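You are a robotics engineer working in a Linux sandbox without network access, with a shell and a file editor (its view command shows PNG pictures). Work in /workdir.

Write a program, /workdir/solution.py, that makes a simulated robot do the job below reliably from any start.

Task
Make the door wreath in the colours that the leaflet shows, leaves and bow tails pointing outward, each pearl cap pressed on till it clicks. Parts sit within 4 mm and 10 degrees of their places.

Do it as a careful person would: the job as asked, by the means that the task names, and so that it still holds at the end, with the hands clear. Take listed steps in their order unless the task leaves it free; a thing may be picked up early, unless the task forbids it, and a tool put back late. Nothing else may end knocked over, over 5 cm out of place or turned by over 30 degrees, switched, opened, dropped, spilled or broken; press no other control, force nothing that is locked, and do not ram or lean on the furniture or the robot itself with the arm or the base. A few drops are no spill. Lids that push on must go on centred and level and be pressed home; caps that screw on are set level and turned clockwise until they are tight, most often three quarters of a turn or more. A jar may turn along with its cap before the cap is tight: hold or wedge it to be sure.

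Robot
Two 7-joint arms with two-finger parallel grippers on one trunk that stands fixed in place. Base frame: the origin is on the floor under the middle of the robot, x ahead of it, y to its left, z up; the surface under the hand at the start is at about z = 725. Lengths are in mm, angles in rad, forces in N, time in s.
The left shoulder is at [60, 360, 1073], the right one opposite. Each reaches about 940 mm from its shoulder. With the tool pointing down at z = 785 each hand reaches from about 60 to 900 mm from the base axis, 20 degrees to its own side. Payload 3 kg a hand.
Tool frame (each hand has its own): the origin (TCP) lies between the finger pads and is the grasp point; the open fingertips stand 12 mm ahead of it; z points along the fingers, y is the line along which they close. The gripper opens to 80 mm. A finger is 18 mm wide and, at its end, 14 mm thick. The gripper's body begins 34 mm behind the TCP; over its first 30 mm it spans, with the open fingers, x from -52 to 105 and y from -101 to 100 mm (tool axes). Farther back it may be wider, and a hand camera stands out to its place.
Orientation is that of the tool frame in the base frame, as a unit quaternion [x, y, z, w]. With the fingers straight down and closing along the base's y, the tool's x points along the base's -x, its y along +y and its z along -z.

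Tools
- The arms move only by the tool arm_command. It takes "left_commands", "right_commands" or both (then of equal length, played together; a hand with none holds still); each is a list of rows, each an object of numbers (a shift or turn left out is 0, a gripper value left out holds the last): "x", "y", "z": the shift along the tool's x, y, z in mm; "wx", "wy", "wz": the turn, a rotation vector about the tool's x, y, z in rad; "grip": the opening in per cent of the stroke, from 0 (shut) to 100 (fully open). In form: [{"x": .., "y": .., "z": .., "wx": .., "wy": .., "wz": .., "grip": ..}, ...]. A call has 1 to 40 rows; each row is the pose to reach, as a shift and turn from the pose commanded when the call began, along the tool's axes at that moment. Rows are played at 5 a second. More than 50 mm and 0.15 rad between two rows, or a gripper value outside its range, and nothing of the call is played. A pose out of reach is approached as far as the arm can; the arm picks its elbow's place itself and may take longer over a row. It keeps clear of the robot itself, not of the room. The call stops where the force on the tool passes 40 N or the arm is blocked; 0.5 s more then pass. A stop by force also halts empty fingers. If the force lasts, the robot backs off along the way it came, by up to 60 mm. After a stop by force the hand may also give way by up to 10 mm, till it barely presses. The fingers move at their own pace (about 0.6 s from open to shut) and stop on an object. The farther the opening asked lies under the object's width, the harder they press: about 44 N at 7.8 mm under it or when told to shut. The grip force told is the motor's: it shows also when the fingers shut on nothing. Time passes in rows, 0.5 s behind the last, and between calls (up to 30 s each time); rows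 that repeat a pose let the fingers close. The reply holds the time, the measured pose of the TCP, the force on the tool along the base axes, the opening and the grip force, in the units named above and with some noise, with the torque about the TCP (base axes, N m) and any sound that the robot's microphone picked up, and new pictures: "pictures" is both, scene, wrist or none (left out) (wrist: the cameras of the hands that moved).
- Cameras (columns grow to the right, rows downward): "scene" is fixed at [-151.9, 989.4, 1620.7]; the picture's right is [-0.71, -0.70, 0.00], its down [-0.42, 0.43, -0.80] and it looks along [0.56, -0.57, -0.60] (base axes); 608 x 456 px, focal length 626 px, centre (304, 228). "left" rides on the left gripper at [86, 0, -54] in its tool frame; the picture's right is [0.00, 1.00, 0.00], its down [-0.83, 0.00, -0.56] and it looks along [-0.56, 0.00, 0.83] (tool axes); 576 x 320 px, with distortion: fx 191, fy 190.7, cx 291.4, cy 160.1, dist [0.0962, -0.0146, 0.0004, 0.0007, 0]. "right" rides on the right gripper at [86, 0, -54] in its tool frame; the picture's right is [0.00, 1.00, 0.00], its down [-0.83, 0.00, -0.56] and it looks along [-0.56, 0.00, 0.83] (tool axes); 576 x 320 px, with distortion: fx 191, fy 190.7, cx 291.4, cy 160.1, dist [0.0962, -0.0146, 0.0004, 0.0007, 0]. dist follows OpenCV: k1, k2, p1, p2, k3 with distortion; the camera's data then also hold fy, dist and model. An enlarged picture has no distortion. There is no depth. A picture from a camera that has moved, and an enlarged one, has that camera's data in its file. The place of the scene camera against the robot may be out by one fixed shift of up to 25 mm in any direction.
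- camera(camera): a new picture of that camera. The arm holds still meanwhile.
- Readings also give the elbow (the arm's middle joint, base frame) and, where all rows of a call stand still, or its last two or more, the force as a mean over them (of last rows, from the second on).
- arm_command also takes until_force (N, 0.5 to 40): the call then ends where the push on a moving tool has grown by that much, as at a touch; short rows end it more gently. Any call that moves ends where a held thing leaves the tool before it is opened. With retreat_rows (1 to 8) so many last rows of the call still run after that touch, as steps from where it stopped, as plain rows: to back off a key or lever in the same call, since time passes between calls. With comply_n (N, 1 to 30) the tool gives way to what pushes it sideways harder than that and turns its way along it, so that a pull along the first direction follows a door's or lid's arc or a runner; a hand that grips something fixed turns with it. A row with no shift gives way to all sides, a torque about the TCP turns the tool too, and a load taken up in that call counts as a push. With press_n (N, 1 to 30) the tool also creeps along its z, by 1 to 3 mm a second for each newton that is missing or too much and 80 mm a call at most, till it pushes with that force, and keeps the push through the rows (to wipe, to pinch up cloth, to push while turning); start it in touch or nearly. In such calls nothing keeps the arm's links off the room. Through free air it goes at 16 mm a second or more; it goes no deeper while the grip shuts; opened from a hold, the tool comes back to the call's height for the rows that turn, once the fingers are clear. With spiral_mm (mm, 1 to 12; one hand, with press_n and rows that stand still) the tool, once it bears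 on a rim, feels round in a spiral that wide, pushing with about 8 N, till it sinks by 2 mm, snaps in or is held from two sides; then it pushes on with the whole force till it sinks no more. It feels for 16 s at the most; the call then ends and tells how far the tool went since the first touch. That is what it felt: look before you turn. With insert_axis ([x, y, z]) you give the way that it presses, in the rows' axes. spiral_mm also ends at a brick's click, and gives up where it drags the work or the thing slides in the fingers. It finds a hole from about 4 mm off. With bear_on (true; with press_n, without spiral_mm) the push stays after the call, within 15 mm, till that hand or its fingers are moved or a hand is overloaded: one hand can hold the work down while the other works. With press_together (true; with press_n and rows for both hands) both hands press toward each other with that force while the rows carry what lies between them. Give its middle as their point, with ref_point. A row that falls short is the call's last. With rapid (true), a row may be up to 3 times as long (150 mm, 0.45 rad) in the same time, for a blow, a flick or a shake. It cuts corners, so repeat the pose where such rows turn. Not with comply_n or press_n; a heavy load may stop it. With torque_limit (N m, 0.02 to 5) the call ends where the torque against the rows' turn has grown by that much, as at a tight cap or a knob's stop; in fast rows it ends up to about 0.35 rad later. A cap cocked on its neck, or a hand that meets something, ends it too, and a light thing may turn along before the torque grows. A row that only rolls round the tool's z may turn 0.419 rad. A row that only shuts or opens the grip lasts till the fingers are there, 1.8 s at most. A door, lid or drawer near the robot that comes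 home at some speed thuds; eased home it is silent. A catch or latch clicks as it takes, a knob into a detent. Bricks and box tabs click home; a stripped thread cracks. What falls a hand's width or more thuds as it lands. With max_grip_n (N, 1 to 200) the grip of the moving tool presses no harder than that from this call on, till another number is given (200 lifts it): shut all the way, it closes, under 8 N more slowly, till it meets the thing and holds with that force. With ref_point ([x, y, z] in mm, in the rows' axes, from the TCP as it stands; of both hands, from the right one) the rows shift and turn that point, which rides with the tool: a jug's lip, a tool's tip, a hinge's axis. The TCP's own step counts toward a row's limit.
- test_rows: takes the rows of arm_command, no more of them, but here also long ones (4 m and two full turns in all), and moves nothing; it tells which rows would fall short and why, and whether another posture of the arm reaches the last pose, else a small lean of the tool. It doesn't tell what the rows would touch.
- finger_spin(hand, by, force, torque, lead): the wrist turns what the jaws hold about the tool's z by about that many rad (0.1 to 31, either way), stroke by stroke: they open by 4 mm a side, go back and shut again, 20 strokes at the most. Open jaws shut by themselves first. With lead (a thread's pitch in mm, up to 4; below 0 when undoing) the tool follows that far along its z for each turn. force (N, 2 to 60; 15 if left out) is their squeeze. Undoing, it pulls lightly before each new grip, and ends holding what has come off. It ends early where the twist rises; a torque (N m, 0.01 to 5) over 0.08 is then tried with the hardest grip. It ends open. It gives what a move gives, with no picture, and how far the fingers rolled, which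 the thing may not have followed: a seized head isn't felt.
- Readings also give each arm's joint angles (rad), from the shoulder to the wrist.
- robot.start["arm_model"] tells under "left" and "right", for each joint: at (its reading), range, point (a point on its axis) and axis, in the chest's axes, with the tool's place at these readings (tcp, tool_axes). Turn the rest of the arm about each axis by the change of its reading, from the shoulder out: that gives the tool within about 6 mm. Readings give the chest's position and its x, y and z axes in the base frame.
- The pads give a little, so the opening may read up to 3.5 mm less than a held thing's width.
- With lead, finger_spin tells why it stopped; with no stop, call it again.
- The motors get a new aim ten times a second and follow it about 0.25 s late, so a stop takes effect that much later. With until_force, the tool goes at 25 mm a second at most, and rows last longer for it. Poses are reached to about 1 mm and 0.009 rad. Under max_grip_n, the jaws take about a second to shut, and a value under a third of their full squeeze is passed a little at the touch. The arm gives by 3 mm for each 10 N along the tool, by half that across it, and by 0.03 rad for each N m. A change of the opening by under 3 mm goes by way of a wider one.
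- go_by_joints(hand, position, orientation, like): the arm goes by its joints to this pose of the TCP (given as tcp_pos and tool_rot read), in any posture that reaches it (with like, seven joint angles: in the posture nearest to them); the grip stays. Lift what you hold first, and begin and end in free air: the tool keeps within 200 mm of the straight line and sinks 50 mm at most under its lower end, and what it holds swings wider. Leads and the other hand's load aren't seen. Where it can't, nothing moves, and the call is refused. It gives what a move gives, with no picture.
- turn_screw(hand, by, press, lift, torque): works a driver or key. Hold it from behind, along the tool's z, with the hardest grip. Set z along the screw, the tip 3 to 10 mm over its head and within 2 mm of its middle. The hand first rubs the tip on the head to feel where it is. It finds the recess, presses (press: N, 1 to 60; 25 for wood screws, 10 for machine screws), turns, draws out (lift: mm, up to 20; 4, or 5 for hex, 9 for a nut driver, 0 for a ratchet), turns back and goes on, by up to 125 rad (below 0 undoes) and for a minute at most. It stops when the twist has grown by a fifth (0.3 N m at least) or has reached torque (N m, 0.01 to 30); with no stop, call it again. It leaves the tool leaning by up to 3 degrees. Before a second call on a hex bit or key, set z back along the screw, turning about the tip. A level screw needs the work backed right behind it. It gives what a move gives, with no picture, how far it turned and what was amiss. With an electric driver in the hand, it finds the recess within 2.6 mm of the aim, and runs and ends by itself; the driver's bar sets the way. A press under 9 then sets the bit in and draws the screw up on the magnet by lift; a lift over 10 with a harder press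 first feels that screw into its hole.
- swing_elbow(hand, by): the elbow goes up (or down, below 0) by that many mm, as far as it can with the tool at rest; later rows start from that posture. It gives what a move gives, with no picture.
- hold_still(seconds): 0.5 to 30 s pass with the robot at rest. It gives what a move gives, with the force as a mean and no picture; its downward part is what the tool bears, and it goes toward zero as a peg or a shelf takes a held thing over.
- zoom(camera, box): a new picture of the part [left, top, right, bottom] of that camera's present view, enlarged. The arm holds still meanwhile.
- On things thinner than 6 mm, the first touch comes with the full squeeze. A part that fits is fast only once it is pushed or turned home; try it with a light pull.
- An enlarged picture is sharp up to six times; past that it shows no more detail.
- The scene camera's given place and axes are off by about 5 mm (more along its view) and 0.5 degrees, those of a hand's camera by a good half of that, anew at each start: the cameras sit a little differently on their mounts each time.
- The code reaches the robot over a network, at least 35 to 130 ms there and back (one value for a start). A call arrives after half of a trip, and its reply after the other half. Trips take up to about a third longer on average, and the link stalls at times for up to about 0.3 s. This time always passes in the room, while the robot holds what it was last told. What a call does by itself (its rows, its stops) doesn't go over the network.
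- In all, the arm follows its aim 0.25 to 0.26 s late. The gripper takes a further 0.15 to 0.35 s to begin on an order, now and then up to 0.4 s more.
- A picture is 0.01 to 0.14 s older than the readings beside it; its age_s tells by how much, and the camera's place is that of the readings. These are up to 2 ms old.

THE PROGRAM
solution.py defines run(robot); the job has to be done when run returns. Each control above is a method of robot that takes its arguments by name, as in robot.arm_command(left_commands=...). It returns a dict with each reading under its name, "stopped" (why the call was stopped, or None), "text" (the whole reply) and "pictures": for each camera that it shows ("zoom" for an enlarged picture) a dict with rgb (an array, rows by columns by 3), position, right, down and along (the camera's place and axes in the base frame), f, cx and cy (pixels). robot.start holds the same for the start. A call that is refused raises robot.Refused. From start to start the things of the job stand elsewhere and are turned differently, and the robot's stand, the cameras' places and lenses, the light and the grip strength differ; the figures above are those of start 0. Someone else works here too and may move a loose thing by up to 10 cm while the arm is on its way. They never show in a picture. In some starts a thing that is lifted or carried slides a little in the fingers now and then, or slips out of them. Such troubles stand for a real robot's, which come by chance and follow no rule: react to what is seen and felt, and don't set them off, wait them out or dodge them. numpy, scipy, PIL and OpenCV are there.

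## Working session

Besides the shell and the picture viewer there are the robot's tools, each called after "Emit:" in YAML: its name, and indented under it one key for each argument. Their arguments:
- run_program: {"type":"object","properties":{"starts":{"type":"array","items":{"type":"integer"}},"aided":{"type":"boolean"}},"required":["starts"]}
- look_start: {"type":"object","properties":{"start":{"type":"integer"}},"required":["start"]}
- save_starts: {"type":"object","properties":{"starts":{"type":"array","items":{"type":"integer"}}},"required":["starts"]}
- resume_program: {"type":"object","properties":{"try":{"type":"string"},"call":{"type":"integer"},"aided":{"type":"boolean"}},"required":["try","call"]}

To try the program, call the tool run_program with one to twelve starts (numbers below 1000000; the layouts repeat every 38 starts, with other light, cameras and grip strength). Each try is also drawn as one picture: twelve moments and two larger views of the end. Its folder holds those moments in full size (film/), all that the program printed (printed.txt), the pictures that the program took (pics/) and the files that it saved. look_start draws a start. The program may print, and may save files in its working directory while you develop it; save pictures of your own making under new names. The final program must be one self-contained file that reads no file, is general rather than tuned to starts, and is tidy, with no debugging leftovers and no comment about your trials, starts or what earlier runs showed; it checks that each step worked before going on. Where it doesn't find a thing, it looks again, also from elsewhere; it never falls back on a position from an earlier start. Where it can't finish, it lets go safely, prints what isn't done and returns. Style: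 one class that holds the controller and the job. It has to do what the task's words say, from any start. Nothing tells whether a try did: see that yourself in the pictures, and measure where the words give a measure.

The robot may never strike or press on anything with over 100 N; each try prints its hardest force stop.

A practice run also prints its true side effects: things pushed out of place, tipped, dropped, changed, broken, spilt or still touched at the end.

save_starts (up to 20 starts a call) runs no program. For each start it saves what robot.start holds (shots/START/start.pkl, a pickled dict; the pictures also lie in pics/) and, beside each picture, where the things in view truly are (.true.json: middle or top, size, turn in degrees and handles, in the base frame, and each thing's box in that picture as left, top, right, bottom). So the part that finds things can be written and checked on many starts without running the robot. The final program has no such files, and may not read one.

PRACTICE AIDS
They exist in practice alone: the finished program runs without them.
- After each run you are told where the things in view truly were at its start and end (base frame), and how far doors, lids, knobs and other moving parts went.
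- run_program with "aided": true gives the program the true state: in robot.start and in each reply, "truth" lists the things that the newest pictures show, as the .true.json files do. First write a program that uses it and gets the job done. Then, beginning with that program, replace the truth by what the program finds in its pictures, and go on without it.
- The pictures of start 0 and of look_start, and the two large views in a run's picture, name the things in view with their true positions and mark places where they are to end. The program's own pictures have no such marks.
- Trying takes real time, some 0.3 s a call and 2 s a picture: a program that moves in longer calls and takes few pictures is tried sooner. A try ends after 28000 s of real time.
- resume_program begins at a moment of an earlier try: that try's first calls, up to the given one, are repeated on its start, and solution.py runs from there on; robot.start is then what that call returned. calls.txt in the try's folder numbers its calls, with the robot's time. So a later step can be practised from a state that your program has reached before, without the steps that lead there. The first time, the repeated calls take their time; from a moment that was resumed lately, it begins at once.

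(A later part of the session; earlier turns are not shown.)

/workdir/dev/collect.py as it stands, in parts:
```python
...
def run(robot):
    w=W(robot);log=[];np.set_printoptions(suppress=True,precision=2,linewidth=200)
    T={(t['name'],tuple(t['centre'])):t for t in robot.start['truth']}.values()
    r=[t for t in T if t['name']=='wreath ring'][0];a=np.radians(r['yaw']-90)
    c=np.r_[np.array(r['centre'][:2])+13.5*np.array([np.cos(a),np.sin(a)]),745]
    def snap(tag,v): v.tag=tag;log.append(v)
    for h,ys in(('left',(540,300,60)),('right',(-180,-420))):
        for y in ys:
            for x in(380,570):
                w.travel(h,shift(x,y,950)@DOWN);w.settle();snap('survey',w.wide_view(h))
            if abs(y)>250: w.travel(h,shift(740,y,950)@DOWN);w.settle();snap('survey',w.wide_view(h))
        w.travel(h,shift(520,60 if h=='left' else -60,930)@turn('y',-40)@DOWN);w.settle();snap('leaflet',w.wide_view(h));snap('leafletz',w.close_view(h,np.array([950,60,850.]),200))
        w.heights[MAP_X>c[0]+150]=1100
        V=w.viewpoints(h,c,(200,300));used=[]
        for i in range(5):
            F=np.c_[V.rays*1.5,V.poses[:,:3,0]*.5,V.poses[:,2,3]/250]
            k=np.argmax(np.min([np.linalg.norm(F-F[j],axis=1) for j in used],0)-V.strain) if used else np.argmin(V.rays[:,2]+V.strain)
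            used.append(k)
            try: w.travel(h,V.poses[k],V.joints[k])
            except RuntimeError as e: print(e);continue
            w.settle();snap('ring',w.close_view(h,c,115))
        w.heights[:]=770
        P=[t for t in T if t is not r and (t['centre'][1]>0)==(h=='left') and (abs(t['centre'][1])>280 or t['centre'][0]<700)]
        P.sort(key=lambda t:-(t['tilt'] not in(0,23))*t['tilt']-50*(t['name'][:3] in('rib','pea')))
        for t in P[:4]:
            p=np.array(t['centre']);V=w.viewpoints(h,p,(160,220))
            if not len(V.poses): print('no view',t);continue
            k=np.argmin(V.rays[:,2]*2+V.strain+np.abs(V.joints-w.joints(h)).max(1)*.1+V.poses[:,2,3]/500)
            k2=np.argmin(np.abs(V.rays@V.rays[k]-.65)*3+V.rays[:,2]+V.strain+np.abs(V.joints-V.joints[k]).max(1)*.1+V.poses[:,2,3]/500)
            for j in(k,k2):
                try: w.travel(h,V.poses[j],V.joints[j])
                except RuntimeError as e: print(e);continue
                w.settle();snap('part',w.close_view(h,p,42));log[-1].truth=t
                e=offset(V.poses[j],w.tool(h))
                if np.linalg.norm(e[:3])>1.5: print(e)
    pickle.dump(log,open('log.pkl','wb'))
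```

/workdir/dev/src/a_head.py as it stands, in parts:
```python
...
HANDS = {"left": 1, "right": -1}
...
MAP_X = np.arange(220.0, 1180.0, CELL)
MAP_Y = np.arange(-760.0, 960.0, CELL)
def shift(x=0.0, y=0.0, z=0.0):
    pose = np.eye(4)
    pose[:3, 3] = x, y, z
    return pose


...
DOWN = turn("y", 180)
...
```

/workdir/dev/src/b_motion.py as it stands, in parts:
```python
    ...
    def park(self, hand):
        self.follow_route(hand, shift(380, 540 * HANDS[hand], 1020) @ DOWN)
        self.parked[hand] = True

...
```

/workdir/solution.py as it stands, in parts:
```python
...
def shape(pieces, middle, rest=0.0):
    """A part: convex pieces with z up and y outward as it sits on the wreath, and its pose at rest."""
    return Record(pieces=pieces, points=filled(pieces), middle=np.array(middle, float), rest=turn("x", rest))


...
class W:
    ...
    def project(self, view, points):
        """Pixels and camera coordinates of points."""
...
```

View /workdir/dev/m1.png

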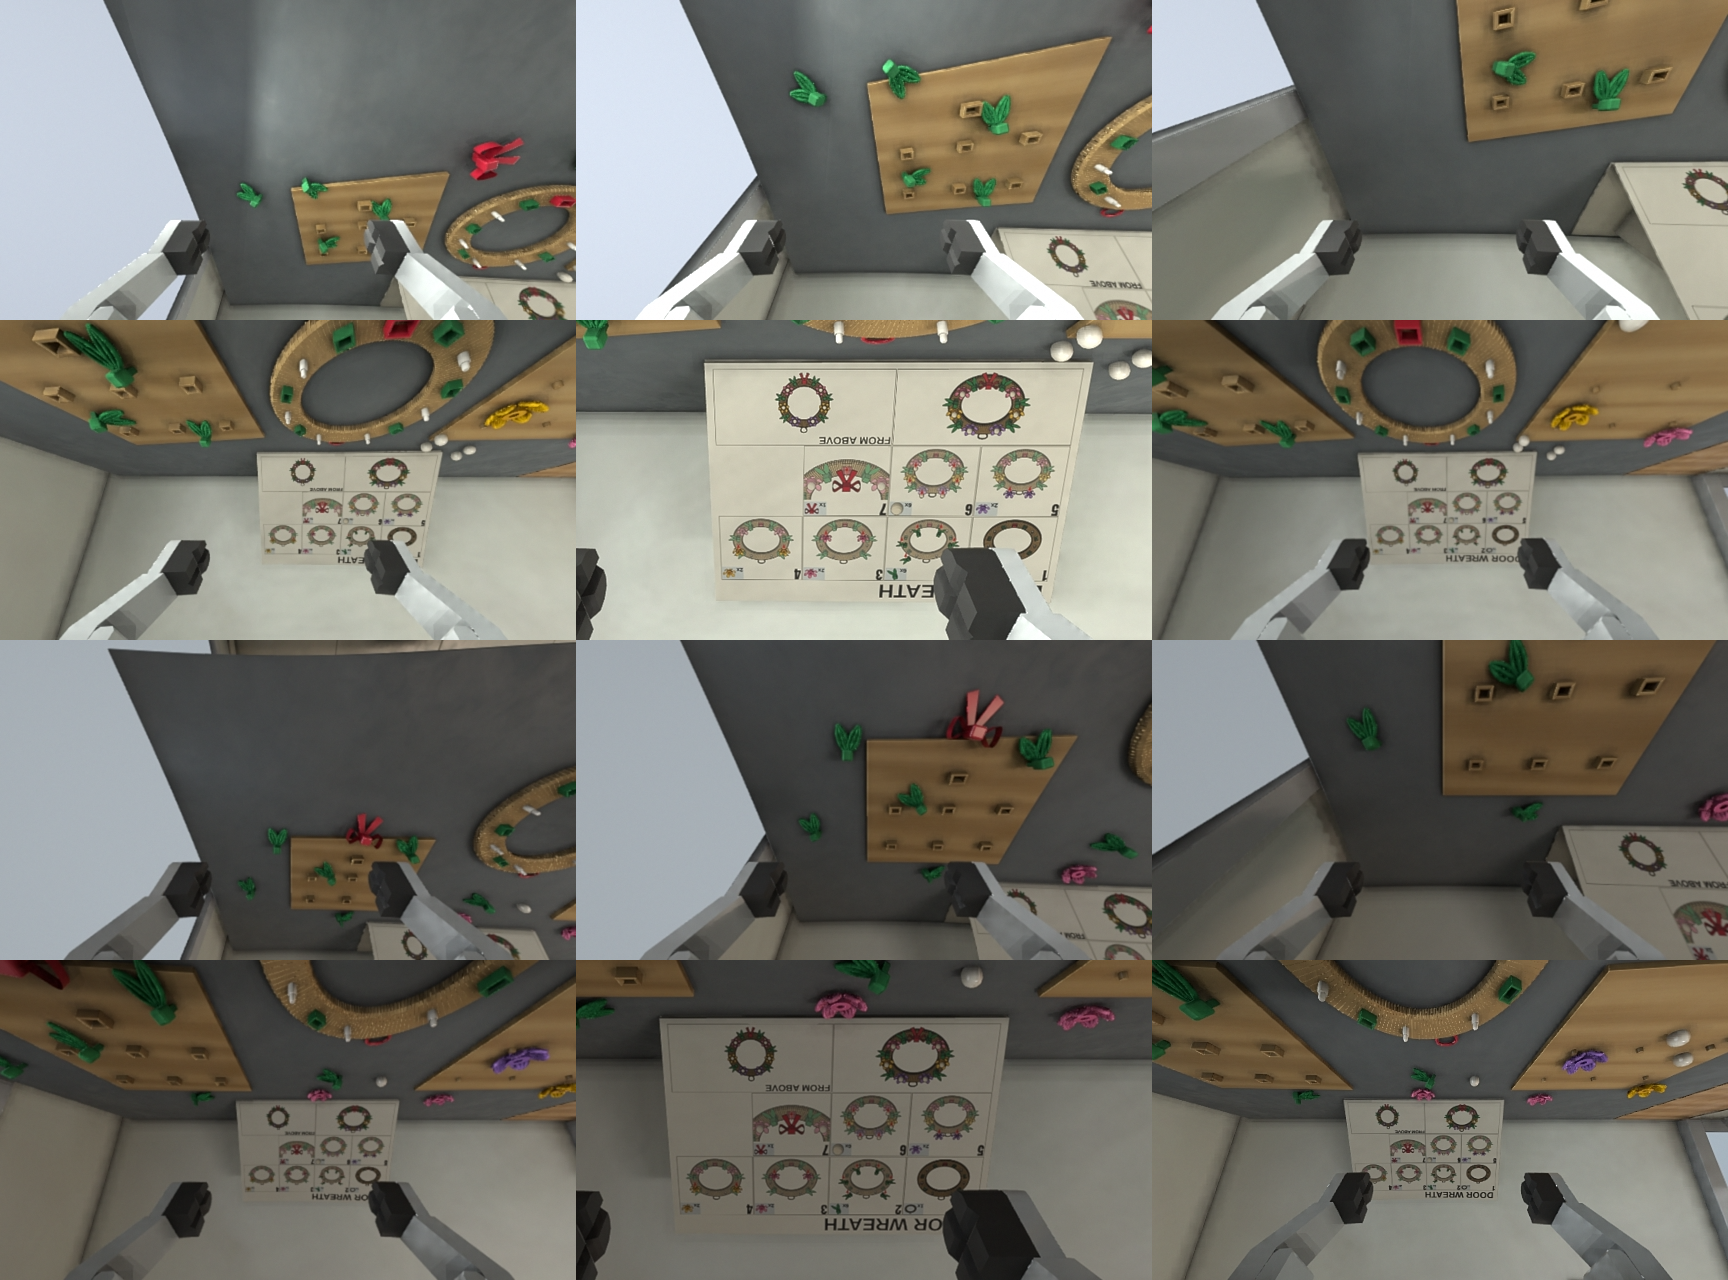

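```bash
cd /workdir; cp solution.py dev/sol010.py; cat > dev/meas2.py <<'E'
import sys;sys.path.insert(0,'dev')
import pickle,cv2,numpy as np,sol010 as S
np.set_printoptions(suppress=True,precision=1)
def ray(v,u,w):
    p=(np.array([u,w])-v.centre)/v.focus;q=p.copy()
    if v.lens is not None:
        for i in range(20): r=q@q;q=p/(1+v.lens[0]*r+v.lens[1]*r*r)
    d=v.mount[:3,:3]@np.r_[q,1];return v.mount[:3,3],d/np.linalg.norm(d)
def tri(rs,n=3):
    A=0;b=0
    for c,d in rs:
        d=d[:n]/np.linalg.norm(d[:n]);M=np.eye(n)-np.outer(d,d);A=A+M;b=b+M@c[:n]
    return np.linalg.solve(A,b)
def gnd(r,z=725): c,d=r;return c+d*(z-c[2])/d[2]
L=pickle.load(open('runs/010_start5/log.pkl','rb'));V=[v for v in L if v.hand=='right' and v.tag in('survey','leaflet','leafletz')];l=[v for v in L if v.tag=='leaflet'][0]
print('corner',tri([ray(V[5],110,156),ray(V[5],25,320),ray(l,66,157),ray(V[4],200,235),ray(V[3],793-576,273)],2))
print('table corner',gnd(ray(V[5],110,156)),gnd(ray(V[4],205,234)),gnd(ray(V[3],795-576,272)))
print('table edge',gnd(ray(V[2],105,0)),gnd(ray(V[2],195,215)),gnd(ray(V[4],143,88)))
print('frame',tri([ray(V[4],143,88),ray(V[4],0,140),ray(V[3],181,177),ray(V[3],79,292)],2))
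print('frame2',tri([ray(V[4],157,118),ray(V[4],0,185),ray(V[3],190,200)],2))
ims=[]
for s in (5,20,23):
    L=pickle.load(open(f'runs/010_start{s}/log.pkl','rb'));Z=[v for v in L if v.tag=='leafletz']
    ims+=[cv2.resize(z.rgb,None,fx=1.5,fy=1.5,interpolation=cv2.INTER_CUBIC) for z in Z]
    sift=cv2.SIFT_create();k=[sift.detectAndCompute(cv2.resize(cv2.cvtColor(z.rgb,cv2.COLOR_RGB2GRAY),None,fx=2,fy=2),None) for z in Z]
    M=[a for a,b in cv2.BFMatcher().knnMatch(k[0][1],k[1][1],k=2) if a.distance<.6*b.distance]
    P=np.array([tri([ray(Z[0],*(np.array(k[0][0][m.queryIdx].pt)/2-.25)),ray(Z[1],*(np.array(k[1][0][m.trainIdx].pt)/2-.25))]) for m in M])
    P=P[(P[:,2]>745)&(P[:,0]>800)&(P[:,0]<1100)]
    for it in range(5):
        c=np.linalg.lstsq(np.c_[np.ones(len(P)),P[:,1],P[:,2]-725],P[:,0],rcond=None)[0];e=abs(np.c_[np.ones(len(P)),P[:,1],P[:,2]-725]@c-P[:,0]);P=P[e<3*np.median(e)+.5]
    print(s,len(P),c[0],np.degrees(np.arctan(c[1:])),P.min(0),P.max(0))
cv2.imwrite('dev/m1.png',np.vstack([np.hstack(ims[i:i+2]) for i in range(0,4,2)])[...,::-1])
Z=[v for v in pickle.load(open('runs/010_start5/log.pkl','rb')) if v.tag=='leafletz'][1]
print(gnd(ray(Z,705-576,42)),gnd(ray(Z,1094-576,42)),ray(Z,717-576,280))
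E
python3 dev/meas2.py
```

```text
corner [ 972.3 -591.4]
table corner [1064.5 -659.1  725. ] [1052.9 -618.6  725. ] [1050.6 -618.4  725. ]
table edge [ 279.4 -617.   725. ] [ 626.5 -624.   725. ] [ 727.3 -619.7  725. ]
frame [ 736.9 -648.2]
frame2 [ 753.4 -607.3]
5 336 843.0301085257814 [-3.2 31.2] [ 845.8 -121.3  747.7] [998.  268.  989.6]
20 333 806.4258292525504 [ 3.2 28.7] [ 810.5 -176.8  745.4] [949.5 140.7 985.2]
23 210 909.7104404181035 [-3.3 30.7] [ 917.1 -122.4  748.6] [1061.9  211.   983.9]
[ 858.  -144.6  725. ] [854.8 294.8 725. ] (array([419. , -59.6, 916.2]), array([ 1. , -0.1,  0.1]))
```

```bash
cd /workdir; python3 - <<'E'
import re
p='dev/src/b_motion.py';s=open(p).read()
s=s.replace("shift(380, 540 * HANDS[hand], 1020) @ DOWN","shift(330, 70 + 410 * HANDS[hand], 1020) @ DOWN");open(p,'w').write(s)
p='dev/collect.py';s=open(p).read()
s=s.replace("(('left',(540,300,60)),('right',(-180,-420)))","(('left',(560,330,100)),('right',(-120,-340)))")
s=s.replace("w.heights[:]=770","w.heights[:]=770;w.heights[:,MAP_Y<-480]=1500;w.heights[np.ix_(MAP_X>830,abs(MAP_Y-80)<330)]=1000")
s=s.replace("        w.heights[MAP_X>c[0]+150]=1100","        w.heights[MAP_X>c[0]+150]=1100;w.heights[:,MAP_Y<-480]=1500")
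s=s.replace("        for y in ys:","        w.heights[:]=770\n        for y in ys:")
s=s.replace("(340","(340").replace("    for h,ys in","    for h,ys in")
s=s.replace("    pickle.dump(log","        w.park(h)\n    pickle.dump(log")
s=s.replace("np.array([950,60,850.]),200","np.array([900,70,790.]),130")
open(p,'w').write(s)
s=open('dev/src/a_head.py').read()+open('dev/collect.py').read().replace('#BODY',open('dev/src/b_motion.py').read())
open('solution.py','w').write(s)
E
tail -22 dev/collect.py | head -3
```

```text
            F=np.c_[V.rays*1.5,V.poses[:,:3,0]*.5,V.poses[:,2,3]/250]
            k=np.argmax(np.min([np.linalg.norm(F-F[j],axis=1) for j in used],0)-V.strain) if used else np.argmin(V.rays[:,2]+V.strain)
            used.append(k)
```

Emit:
run_program:
  starts: [1,9,11,19,27,30,34,35]
  aided: true

```text
start 1: the program ran to its end; ended at 158 s after 107 calls; force stops 0; side effects: none; picture: runs/011_start1/film.png
truly, at the start (base frame, mm): wreath ring middle [643.0, 135.0, 741.0], turned -90.0 degrees; pink blossom middle [482.0, 364.0, 733.0], turned 39.0 degrees; leaf sprig middle [795.0, -118.0, 736.0], turned -115.0 degrees; yellow blossom middle [714.0, 409.0, 741.0], turned 80.0 degrees; leaf sprig middle [388.0, -51.0, 733.0], turned -22.0 degrees; purple blossom middle [385.0, 489.0, 733.0], turned -156.0 degrees; leaf sprig middle [882.0, -287.0, 733.0], turned -10.0 degrees; purple blossom middle [686.0, 527.0, 741.0], turned 93.0 degrees; leaf sprig middle [559.0, -112.0, 741.0], turned -114.0 degrees; yellow blossom middle [775.0, 561.0, 741.0], turned -30.0 degrees; leaf sprig middle [753.0, -47.0, 737.0], turned 149.0 degrees; pink blossom middle [796.0, 382.0, 735.0], turned 110.0 degrees; leaf sprig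 middle [717.0, -279.0, 746.0], turned -83.0 degrees; ribbon bow middle [731.0, -200.0, 748.0], turned -36.0 degrees; pearl cap middle [580.0, 519.0, 742.0], turned -54.0 degrees; pearl cap middle [543.0, 473.0, 742.0], turned 20.0 degrees
truly, at the end (base frame, mm): wreath ring middle [643.0, 135.0, 741.0], turned -90.0 degrees; pink blossom middle [482.0, 364.0, 733.0], turned 39.0 degrees; leaf sprig middle [795.0, -118.0, 736.0], turned -115.0 degrees; yellow blossom middle [714.0, 409.0, 741.0], turned 80.0 degrees; leaf sprig middle [388.0, -51.0, 733.0], turned -22.0 degrees; purple blossom middle [385.0, 489.0, 733.0], turned -156.0 degrees; leaf sprig middle [882.0, -287.0, 733.0], turned -10.0 degrees; purple blossom middle [686.0, 527.0, 741.0], turned 93.0 degrees; leaf sprig middle [559.0, -112.0, 741.0], turned -114.0 degrees; yellow blossom middle [775.0, 561.0, 741.0], turned -30.0 degrees; leaf sprig middle [753.0, -47.0, 737.0], turned 149.0 degrees; pink blossom middle [796.0, 382.0, 735.0], turned 110.0 degrees; leaf sprig middle [717.0, -279.0, 746.0], turned -83.0 degrees; ribbon bow middle [731.0, -200.0, 748.0], turned -36.0 degrees; pearl cap middle [580.0, 519.0, 742.0], turned -54.0 degrees; pearl cap middle [543.0, 473.0, 742.0], turned 20.0 degrees
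no clear way for the left arm
no clear way for the left arm
no clear way for the left arm
no clear way for the right arm
no clear way for the right arm

start 9: the program ran to its end; ended at 180 s after 123 calls; force stops 0; side effects: none; picture: runs/011_start9/film.png
truly, at the start (base frame, mm): wreath ring middle [657.0, 131.0, 741.0], turned -90.0 degrees; pink blossom middle [892.0, 550.0, 733.0], turned 131.0 degrees; leaf sprig middle [765.0, -56.0, 738.0], turned -64.0 degrees; yellow blossom middle [619.0, 375.0, 741.0], turned -167.0 degrees; leaf sprig middle [562.0, -302.0, 741.0], turned 135.0 degrees; purple blossom middle [822.0, 465.0, 733.0], turned -2.0 degrees; leaf sprig middle [520.0, -20.0, 740.0], turned 156.0 degrees; purple blossom middle [611.0, 457.0, 741.0], turned -12.0 degrees; leaf sprig middle [422.0, 88.0, 733.0], turned -10.0 degrees; yellow blossom middle [723.0, 322.0, 741.0], turned 117.0 degrees; leaf sprig middle [770.0, -148.0, 737.0], turned 42.0 degrees; pink blossom middle [418.0, 318.0, 733.0], turned 19.0 degrees; leaf sprig middle [548.0, -410.0, 733.0], turned -158.0 degrees; ribbon bow middle [773.0, -232.0, 748.0], turned -175.0 degrees; pearl cap middle [457.0, 381.0, 734.0], turned 117.0 degrees; pearl cap middle [559.0, 656.0, 734.0], turned 25.0 degrees
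truly, at the end (base frame, mm): wreath ring middle [657.0, 131.0, 741.0], turned -90.0 degrees; pink blossom middle [892.0, 550.0, 733.0], turned 131.0 degrees; leaf sprig middle [765.0, -56.0, 738.0], turned -64.0 degrees; yellow blossom middle [619.0, 375.0, 741.0], turned -167.0 degrees; leaf sprig middle [562.0, -302.0, 741.0], turned 135.0 degrees; purple blossom middle [822.0, 465.0, 733.0], turned -2.0 degrees; leaf sprig middle [520.0, -20.0, 740.0], turned 156.0 degrees; purple blossom middle [611.0, 457.0, 741.0], turned -12.0 degrees; leaf sprig middle [422.0, 88.0, 733.0], turned -10.0 degrees; yellow blossom middle [723.0, 322.0, 741.0], turned 117.0 degrees; leaf sprig middle [770.0, -148.0, 737.0], turned 42.0 degrees; pink blossom middle [418.0, 318.0, 733.0], turned 19.0 degrees; leaf sprig middle [548.0, -410.0, 733.0], turned -158.0 degrees; ribbon bow middle [773.0, -232.0, 748.0], turned -175.0 degrees; pearl cap middle [457.0, 381.0, 734.0], turned 117.0 degrees; pearl cap middle [559.0, 656.0, 734.0], turned 25.0 degrees

start 11: the program ran to its end; ended at 177 s after 128 calls; force stops 0; side effects: none; picture: runs/011_start11/film.png
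truly, at the start (base frame, mm): wreath ring middle [678.0, 75.0, 741.0], turned -98.0 degrees; pink blossom middle [527.0, 440.0, 741.0], turned -20.0 degrees; leaf sprig middle [781.0, -369.0, 733.0], turned 143.0 degrees; yellow blossom middle [698.0, 597.0, 733.0], turned -147.0 degrees; leaf sprig middle [556.0, -338.0, 741.0], turned -67.0 degrees; purple blossom middle [796.0, 291.0, 735.0], turned -123.0 degrees; leaf sprig middle [573.0, -151.0, 741.0], turned -140.0 degrees; purple blossom middle [885.0, 395.0, 733.0], turned 126.0 degrees; leaf sprig middle [812.0, -219.0, 733.0], turned 87.0 degrees; yellow blossom middle [755.0, 389.0, 741.0], turned -63.0 degrees; leaf sprig middle [395.0, 30.0, 733.0], turned -53.0 degrees; pink blossom middle [418.0, 220.0, 733.0], turned 106.0 degrees; leaf sprig middle [667.0, -373.0, 737.0], turned 11.0 degrees; ribbon bow middle [660.0, -226.0, 748.0], turned 148.0 degrees; pearl cap middle [612.0, 426.0, 742.0], turned 26.0 degrees; pearl cap middle [536.0, 606.0, 734.0], turned 24.0 degrees
truly, at the end (base frame, mm): wreath ring middle [678.0, 75.0, 741.0], turned -98.0 degrees; pink blossom middle [527.0, 440.0, 741.0], turned -20.0 degrees; leaf sprig middle [781.0, -369.0, 733.0], turned 143.0 degrees; yellow blossom middle [698.0, 597.0, 733.0], turned -147.0 degrees; leaf sprig middle [556.0, -338.0, 741.0], turned -67.0 degrees; purple blossom middle [796.0, 291.0, 735.0], turned -123.0 degrees; leaf sprig middle [573.0, -151.0, 741.0], turned -140.0 degrees; purple blossom middle [885.0, 395.0, 733.0], turned 126.0 degrees; leaf sprig middle [812.0, -219.0, 733.0], turned 87.0 degrees; yellow blossom middle [755.0, 389.0, 741.0], turned -63.0 degrees; leaf sprig middle [395.0, 30.0, 733.0], turned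 -53.0 degrees; pink blossom middle [418.0, 220.0, 733.0], turned 106.0 degrees; leaf sprig middle [667.0, -373.0, 737.0], turned 11.0 degrees; ribbon bow middle [660.0, -226.0, 748.0], turned 148.0 degrees; pearl cap middle [536.0, 606.0, 734.0], turned 24.0 degrees; pearl cap middle [497.0, 258.0, 734.0], turned 95.0 degrees

start 19: the program ran to its end; ended at 197 s after 133 calls; force stops 0; side effects: none; picture: runs/011_start19/film.png
truly, at the start (base frame, mm): wreath ring middle [715.0, 86.0, 741.0], turned -91.0 degrees; pink blossom middle [847.0, 271.0, 735.0], turned 74.0 degrees; leaf sprig middle [701.0, -380.0, 740.0], turned -152.0 degrees; yellow blossom middle [610.0, 590.0, 733.0], turned 83.0 degrees; leaf sprig middle [745.0, -212.0, 741.0], turned -69.0 degrees; purple blossom middle [502.0, 100.0, 733.0], turned 144.0 degrees; leaf sprig middle [839.0, -298.0, 738.0], turned -126.0 degrees; purple blossom middle [741.0, 531.0, 740.0], turned -45.0 degrees; leaf sprig middle [512.0, -19.0, 733.0], turned 52.0 degrees; yellow blossom middle [916.0, 389.0, 733.0], turned 130.0 degrees; leaf sprig middle [635.0, -360.0, 741.0], turned -170.0 degrees; pink blossom middle [464.0, 333.0, 733.0], turned -54.0 degrees; leaf sprig middle [784.0, -80.0, 733.0], turned -97.0 degrees; ribbon bow middle [613.0, -268.0, 748.0], turned 82.0 degrees; pearl cap middle [782.0, 234.0, 734.0], turned -175.0 degrees; pearl cap middle [635.0, 517.0, 742.0], turned -93.0 degrees
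truly, at the end (base frame, mm): wreath ring middle [715.0, 86.0, 741.0], turned -91.0 degrees; pink blossom middle [847.0, 271.0, 735.0], turned 74.0 degrees; leaf sprig middle [701.0, -380.0, 740.0], turned -152.0 degrees; yellow blossom middle [610.0, 590.0, 733.0], turned 83.0 degrees; leaf sprig middle [745.0, -212.0, 741.0], turned -69.0 degrees; purple blossom middle [502.0, 100.0, 733.0], turned 144.0 degrees; leaf sprig middle [839.0, -298.0, 738.0], turned -126.0 degrees; purple blossom middle [741.0, 531.0, 740.0], turned -45.0 degrees; leaf sprig middle [512.0, -19.0, 733.0], turned 52.0 degrees; yellow blossom middle [916.0, 389.0, 733.0], turned 130.0 degrees; leaf sprig middle [635.0, -360.0, 741.0], turned -170.0 degrees; pink blossom middle [464.0, 333.0, 733.0], turned -54.0 degrees; leaf sprig middle [784.0, -80.0, 733.0], turned -97.0 degrees; ribbon bow middle [613.0, -268.0, 748.0], turned 82.0 degrees; pearl cap middle [782.0, 234.0, 734.0], turned -175.0 degrees; pearl cap middle [635.0, 517.0, 742.0], turned -93.0 degrees

start 27: the program ran to its end; ended at 194 s after 127 calls; force stops 0; side effects: none; picture: runs/011_start27/film.png
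truly, at the start (base frame, mm): wreath ring middle [691.0, 122.0, 741.0], turned 6.0 degrees; pink blossom middle [711.0, 638.0, 733.0], turned -72.0 degrees; leaf sprig middle [423.0, -47.0, 733.0], turned 44.0 degrees; yellow blossom middle [856.0, 432.0, 733.0], turned 66.0 degrees; leaf sprig middle [394.0, -145.0, 733.0], turned -51.0 degrees; purple blossom middle [738.0, 346.0, 741.0], turned 83.0 degrees; leaf sprig middle [721.0, -421.0, 733.0], turned -178.0 degrees; purple blossom middle [612.0, 454.0, 742.0], turned -60.0 degrees; leaf sprig middle [675.0, -215.0, 741.0], turned 174.0 degrees; yellow blossom middle [712.0, 432.0, 741.0], turned -90.0 degrees; leaf sprig middle [728.0, -304.0, 741.0], turned 104.0 degrees; pink blossom middle [815.0, 601.0, 733.0], turned -98.0 degrees; leaf sprig middle [841.0, -279.0, 733.0], turned 109.0 degrees; ribbon bow middle [848.0, -151.0, 740.0], turned -83.0 degrees; pearl cap middle [415.0, 270.0, 734.0], turned -21.0 degrees; pearl cap middle [431.0, 324.0, 734.0], turned -67.0 degrees
truly, at the end (base frame, mm): wreath ring middle [691.0, 122.0, 741.0], turned 6.0 degrees; pink blossom middle [711.0, 638.0, 733.0], turned -72.0 degrees; leaf sprig middle [423.0, -47.0, 733.0], turned 44.0 degrees; yellow blossom middle [856.0, 432.0, 733.0], turned 66.0 degrees; leaf sprig middle [394.0, -145.0, 733.0], turned -51.0 degrees; purple blossom middle [738.0, 346.0, 741.0], turned 83.0 degrees; leaf sprig middle [721.0, -421.0, 733.0], turned -178.0 degrees; purple blossom middle [612.0, 454.0, 742.0], turned -60.0 degrees; leaf sprig middle [675.0, -215.0, 741.0], turned 174.0 degrees; yellow blossom middle [712.0, 432.0, 741.0], turned -90.0 degrees; leaf sprig middle [728.0, -304.0, 741.0], turned 104.0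 degrees; pink blossom middle [815.0, 601.0, 733.0], turned -98.0 degrees; leaf sprig middle [841.0, -279.0, 733.0], turned 109.0 degrees; ribbon bow middle [848.0, -151.0, 740.0], turned -83.0 degrees; pearl cap middle [415.0, 270.0, 734.0], turned -21.0 degrees; pearl cap middle [431.0, 324.0, 734.0], turned -67.0 degrees
no clear way for the right arm

start 30: the program ran to its end; ended at 174 s after 125 calls; force stops 0; side effects: none; picture: runs/011_start30/film.png
truly, at the start (base frame, mm): wreath ring middle [465.0, 99.0, 741.0], turned -84.0 degrees; pink blossom middle [790.0, 636.0, 733.0], turned 60.0 degrees; leaf sprig middle [890.0, -124.0, 733.0], turned 163.0 degrees; yellow blossom middle [421.0, 365.0, 733.0], turned -19.0 degrees; leaf sprig middle [788.0, -160.0, 736.0], turned 46.0 degrees; purple blossom middle [653.0, 392.0, 741.0], turned -146.0 degrees; leaf sprig middle [642.0, -394.0, 733.0], turned 129.0 degrees; purple blossom middle [691.0, 210.0, 733.0], turned 14.0 degrees; leaf sprig middle [715.0, 45.0, 733.0], turned -67.0 degrees; yellow blossom middle [852.0, 468.0, 733.0], turned 93.0 degrees; leaf sprig middle [549.0, -154.0, 741.0], turned 161.0 degrees; pink blossom middle [453.0, 494.0, 733.0], turned 145.0 degrees; leaf sprig middle [509.0, -256.0, 736.0], turned 37.0 degrees; ribbon bow middle [683.0, -262.0, 748.0], turned -133.0 degrees; pearl cap middle [734.0, 560.0, 742.0], turned -77.0 degrees; pearl cap middle [569.0, 625.0, 734.0], turned -121.0 degrees
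truly, at the end (base frame, mm): wreath ring middle [465.0, 99.0, 741.0], turned -84.0 degrees; pink blossom middle [790.0, 636.0, 733.0], turned 60.0 degrees; leaf sprig middle [890.0, -124.0, 733.0], turned 163.0 degrees; yellow blossom middle [421.0, 365.0, 733.0], turned -19.0 degrees; leaf sprig middle [788.0, -160.0, 736.0], turned 46.0 degrees; purple blossom middle [653.0, 392.0, 741.0], turned -146.0 degrees; leaf sprig middle [642.0, -394.0, 733.0], turned 129.0 degrees; purple blossom middle [691.0, 210.0, 733.0], turned 14.0 degrees; leaf sprig middle [715.0, 45.0, 733.0], turned -67.0 degrees; yellow blossom middle [852.0, 468.0, 733.0], turned 93.0 degrees; leaf sprig middle [549.0, -154.0, 741.0], turned 161.0 degrees; pink blossom middle [453.0, 494.0, 733.0], turned 145.0 degrees; leaf sprig middle [509.0, -256.0, 736.0], turned 37.0 degrees; ribbon bow middle [683.0, -262.0, 748.0], turned -133.0 degrees; pearl cap middle [650.0, 547.0, 742.0], turned -125.0 degrees; pearl cap middle [569.0, 625.0, 734.0], turned -121.0 degrees
no clear way for the right arm

start 34: the program ran to its end; ended at 193 s after 130 calls; force stops 0; side effects: none; picture: runs/011_start34/film.png
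truly, at the start (base frame, mm): wreath ring middle [637.0, 133.0, 741.0], turned -86.0 degrees; pink blossom middle [421.0, 514.0, 733.0], turned -156.0 degrees; leaf sprig middle [569.0, -50.0, 737.0], turned 120.0 degrees; yellow blossom middle [573.0, 528.0, 741.0], turned 156.0 degrees; leaf sprig middle [802.0, -100.0, 733.0], turned 12.0 degrees; purple blossom middle [696.0, 343.0, 741.0], turned -63.0 degrees; leaf sprig middle [857.0, -233.0, 733.0], turned 160.0 degrees; purple blossom middle [447.0, 381.0, 733.0], turned 25.0 degrees; leaf sprig middle [719.0, -325.0, 746.0], turned 44.0 degrees; yellow blossom middle [841.0, 607.0, 733.0], turned 13.0 degrees; leaf sprig middle [554.0, -309.0, 737.0], turned 11.0 degrees; pink blossom middle [606.0, 316.0, 741.0], turned -90.0 degrees; leaf sprig middle [683.0, -213.0, 741.0], turned 51.0 degrees; ribbon bow middle [558.0, -202.0, 748.0], turned 136.0 degrees; pearl cap middle [568.0, 460.0, 742.0], turned 82.0 degrees; pearl cap middle [646.0, 592.0, 734.0], turned 5.0 degrees
truly, at the end (base frame, mm): wreath ring middle [637.0, 133.0, 741.0], turned -86.0 degrees; pink blossom middle [421.0, 514.0, 733.0], turned -156.0 degrees; leaf sprig middle [569.0, -50.0, 737.0], turned 120.0 degrees; yellow blossom middle [573.0, 528.0, 741.0], turned 156.0 degrees; leaf sprig middle [802.0, -100.0, 733.0], turned 12.0 degrees; purple blossom middle [696.0, 343.0, 741.0], turned -63.0 degrees; leaf sprig middle [857.0, -233.0, 733.0], turned 160.0 degrees; purple blossom middle [447.0, 381.0, 733.0], turned 25.0 degrees; leaf sprig middle [719.0, -325.0, 746.0], turned 44.0 degrees; yellow blossom middle [841.0, 607.0, 733.0], turned 13.0 degrees; leaf sprig middle [554.0, -309.0, 737.0], turned 11.0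 degrees; pink blossom middle [606.0, 316.0, 741.0], turned -90.0 degrees; leaf sprig middle [683.0, -213.0, 741.0], turned 51.0 degrees; ribbon bow middle [558.0, -202.0, 748.0], turned 136.0 degrees; pearl cap middle [568.0, 460.0, 742.0], turned 82.0 degrees; pearl cap middle [646.0, 592.0, 734.0], turned 5.0 degrees

start 35: the program ran to its end; ended at 187 s after 129 calls; force stops 0; side effects: none; picture: runs/011_start35/film.png
truly, at the start (base frame, mm): wreath ring middle [728.0, 111.0, 741.0], turned -89.0 degrees; pink blossom middle [439.0, 583.0, 733.0], turned -74.0 degrees; leaf sprig middle [887.0, -201.0, 733.0], turned -163.0 degrees; yellow blossom middle [605.0, 410.0, 741.0], turned 89.0 degrees; leaf sprig middle [421.0, -3.0, 733.0], turned -126.0 degrees; purple blossom middle [814.0, 303.0, 741.0], turned 8.0 degrees; leaf sprig middle [688.0, -430.0, 733.0], turned 136.0 degrees; purple blossom middle [462.0, 430.0, 733.0], turned -41.0 degrees; leaf sprig middle [608.0, -68.0, 740.0], turned 178.0 degrees; yellow blossom middle [762.0, 434.0, 741.0], turned 17.0 degrees; leaf sprig middle [784.0, -352.0, 741.0], turned -66.0 degrees; pink blossom middle [804.0, 516.0, 741.0], turned -3.0 degrees; leaf sprig middle [814.0, -238.0, 737.0], turned 79.0 degrees; ribbon bow middle [827.0, -90.0, 748.0], turned 147.0 degrees; pearl cap middle [885.0, 348.0, 734.0], turned 126.0 degrees; pearl cap middle [509.0, 512.0, 734.0], turned 173.0 degrees
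truly, at the end (base frame, mm): wreath ring middle [728.0, 111.0, 741.0], turned -89.0 degrees; pink blossom middle [439.0, 583.0, 733.0], turned -74.0 degrees; leaf sprig middle [887.0, -201.0, 733.0], turned -163.0 degrees; yellow blossom middle [605.0, 410.0, 741.0], turned 89.0 degrees; leaf sprig middle [421.0, -3.0, 733.0], turned -126.0 degrees; purple blossom middle [814.0, 303.0, 741.0], turned 8.0 degrees; leaf sprig middle [688.0, -430.0, 733.0], turned 136.0 degrees; purple blossom middle [462.0, 430.0, 733.0], turned -41.0 degrees; leaf sprig middle [608.0, -68.0, 740.0], turned 178.0 degrees; yellow blossom middle [762.0, 434.0, 741.0], turned 17.0 degrees; leaf sprig middle [784.0, -352.0, 741.0], turned -66.0 degrees; pink blossom middle [804.0, 516.0, 741.0], turned -3.0 degrees; leaf sprig middle [814.0, -238.0, 737.0], turned 79.0 degrees; ribbon bow middle [827.0, -90.0, 748.0], turned 147.0 degrees; pearl cap middle [885.0, 348.0, 734.0], turned 126.0 degrees; pearl cap middle [509.0, 512.0, 734.0], turned 173.0 degrees
```

```bash
cd /workdir; cp solution.py dev/sol010.py; cat > dev/col.py <<'E'
import sys;sys.path.insert(0,'dev')
import pickle,cv2,glob,numpy as np,sol010 as S
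np.set_printoptions(suppress=True,precision=2)
class R: start=pickle.load(open('shots/13/start.pkl','rb'))
w=S.W(R);G=np.stack(np.meshgrid(S.MAP_X,S.MAP_Y,[735.],indexing='ij'),-1)[:,:,0]
ims=[];H=np.zeros((180,100));LE=[]
for f in sorted(glob.glob('runs/01[01]_*/log.pkl')):
    L=pickle.load(open(f,'rb'));V=[v for v in L if v.tag=='survey'];gain={}
    for h in S.HANDS:
        px=np.concatenate([v.rgb[:200,100:-100].reshape(-1,3) for v in V if v.hand==h]).astype(float);px=px[np.ptp(px,axis=1)<.25*px.max(1)];gain[h]=100/np.median(px,0)
    print(f,[ (100/gain[h]).round() for h in gain],[int(np.mean([v.rgb[:200].max(-1)>=250 for v in L if v.tag=='part' and v.hand==h]or 0)*1000) for h in gain])
    best=np.zeros(G.shape[:2]);M=np.zeros(G.shape,np.float32)
    for v in V:
        uv,q=w.project(v,G.reshape(-1,3));uv=uv.reshape(*G.shape[:2],2).astype(np.float32);q=q.reshape(G.shape)
        ok=(q[...,2]>0)&(uv[...,0]>1)&(uv[...,0]<574)&(uv[...,1]>1)&(uv[...,1]<205);Q=ok/np.linalg.norm(q,axis=-1)
        k=Q>best;M[k]=(cv2.remap(v.rgb,uv,None,cv2.INTER_LINEAR)*gain[v.hand])[k];best=np.maximum(best,Q)
    ims.append(np.clip(M[::-1,::-1],0,255).astype(np.uint8)[40:-10,20:-40])
    for v in L:
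        if v.tag in('part','ring'):
            hsv=cv2.cvtColor((v.rgb*gain[v.hand]).astype(np.float32),cv2.COLOR_RGB2HSV);k=hsv[...,2]>30
            H+=np.histogram2d((hsv[...,0][k]+90)%360,hsv[...,1][k],[180,100],[[0,360],[0,1]])[0]
    z=[v for v in L if v.tag=='leafletz'][0];LE.append(np.clip(z.rgb*gain['left'],0,255).astype(np.uint8))
cv2.imwrite('dev/m1.png',cv2.resize(np.vstack([np.hstack(ims[i:i+2]) for i in range(3,11,2)])[...,::-1],None,fx=.9,fy=.9,interpolation=cv2.INTER_AREA))
im=cv2.applyColorMap(np.clip(np.log1p(H.T[::-1])*22,0,255).astype(np.uint8),cv2.COLORMAP_TURBO);im=cv2.resize(im,None,fx=6,fy=4,interpolation=cv2.INTER_NEAREST)
for h in range(0,360,30): cv2.putText(im,str((h-90)%360),(h*3,12),0,.45,(255,255,255));im[::4,h*3]=255
for s in range(1,10): im[s*40,::4]=255;cv2.putText(im,f'{1-s/10:.1f}',(0,s*40),0,.45,(255,255,255))
cv2.imwrite('dev/m2.png',im)
E
python3 dev/col.py
```

```text
runs/010_start20/log.pkl [array([75., 81., 86.]), array([73., 79., 82.])] [0, 2]
runs/010_start23/log.pkl [array([75., 77., 75.]), array([67., 67., 66.])] [0, 0]
runs/010_start5/log.pkl [array([79., 81., 81.]), array([92., 96., 95.])] [0, 0]
runs/011_start1/log.pkl [array([ 92.,  99., 103.]), array([75., 82., 84.])] [0, 0]
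runs/011_start11/log.pkl [array([ 99., 107., 111.]), array([ 97., 103., 108.])] [1, 0]
runs/011_start19/log.pkl [array([ 92.,  98., 100.]), array([ 90.,  99., 106.])] [0, 1]
runs/011_start27/log.pkl [array([81., 83., 84.]), array([83., 90., 96.])] [1, 0]
runs/011_start30/log.pkl [array([89., 95., 94.]), array([ 94., 102., 108.])] [0, 0]
runs/011_start34/log.pkl [array([110., 112., 108.]), array([88., 91., 88.])] [16, 5]
runs/011_start35/log.pkl [array([102., 106., 113.]), array([ 91., 100., 108.])] [3, 0]
runs/011_start9/log.pkl [array([81., 83., 82.]), array([67., 70., 70.])] [3, 0]
```

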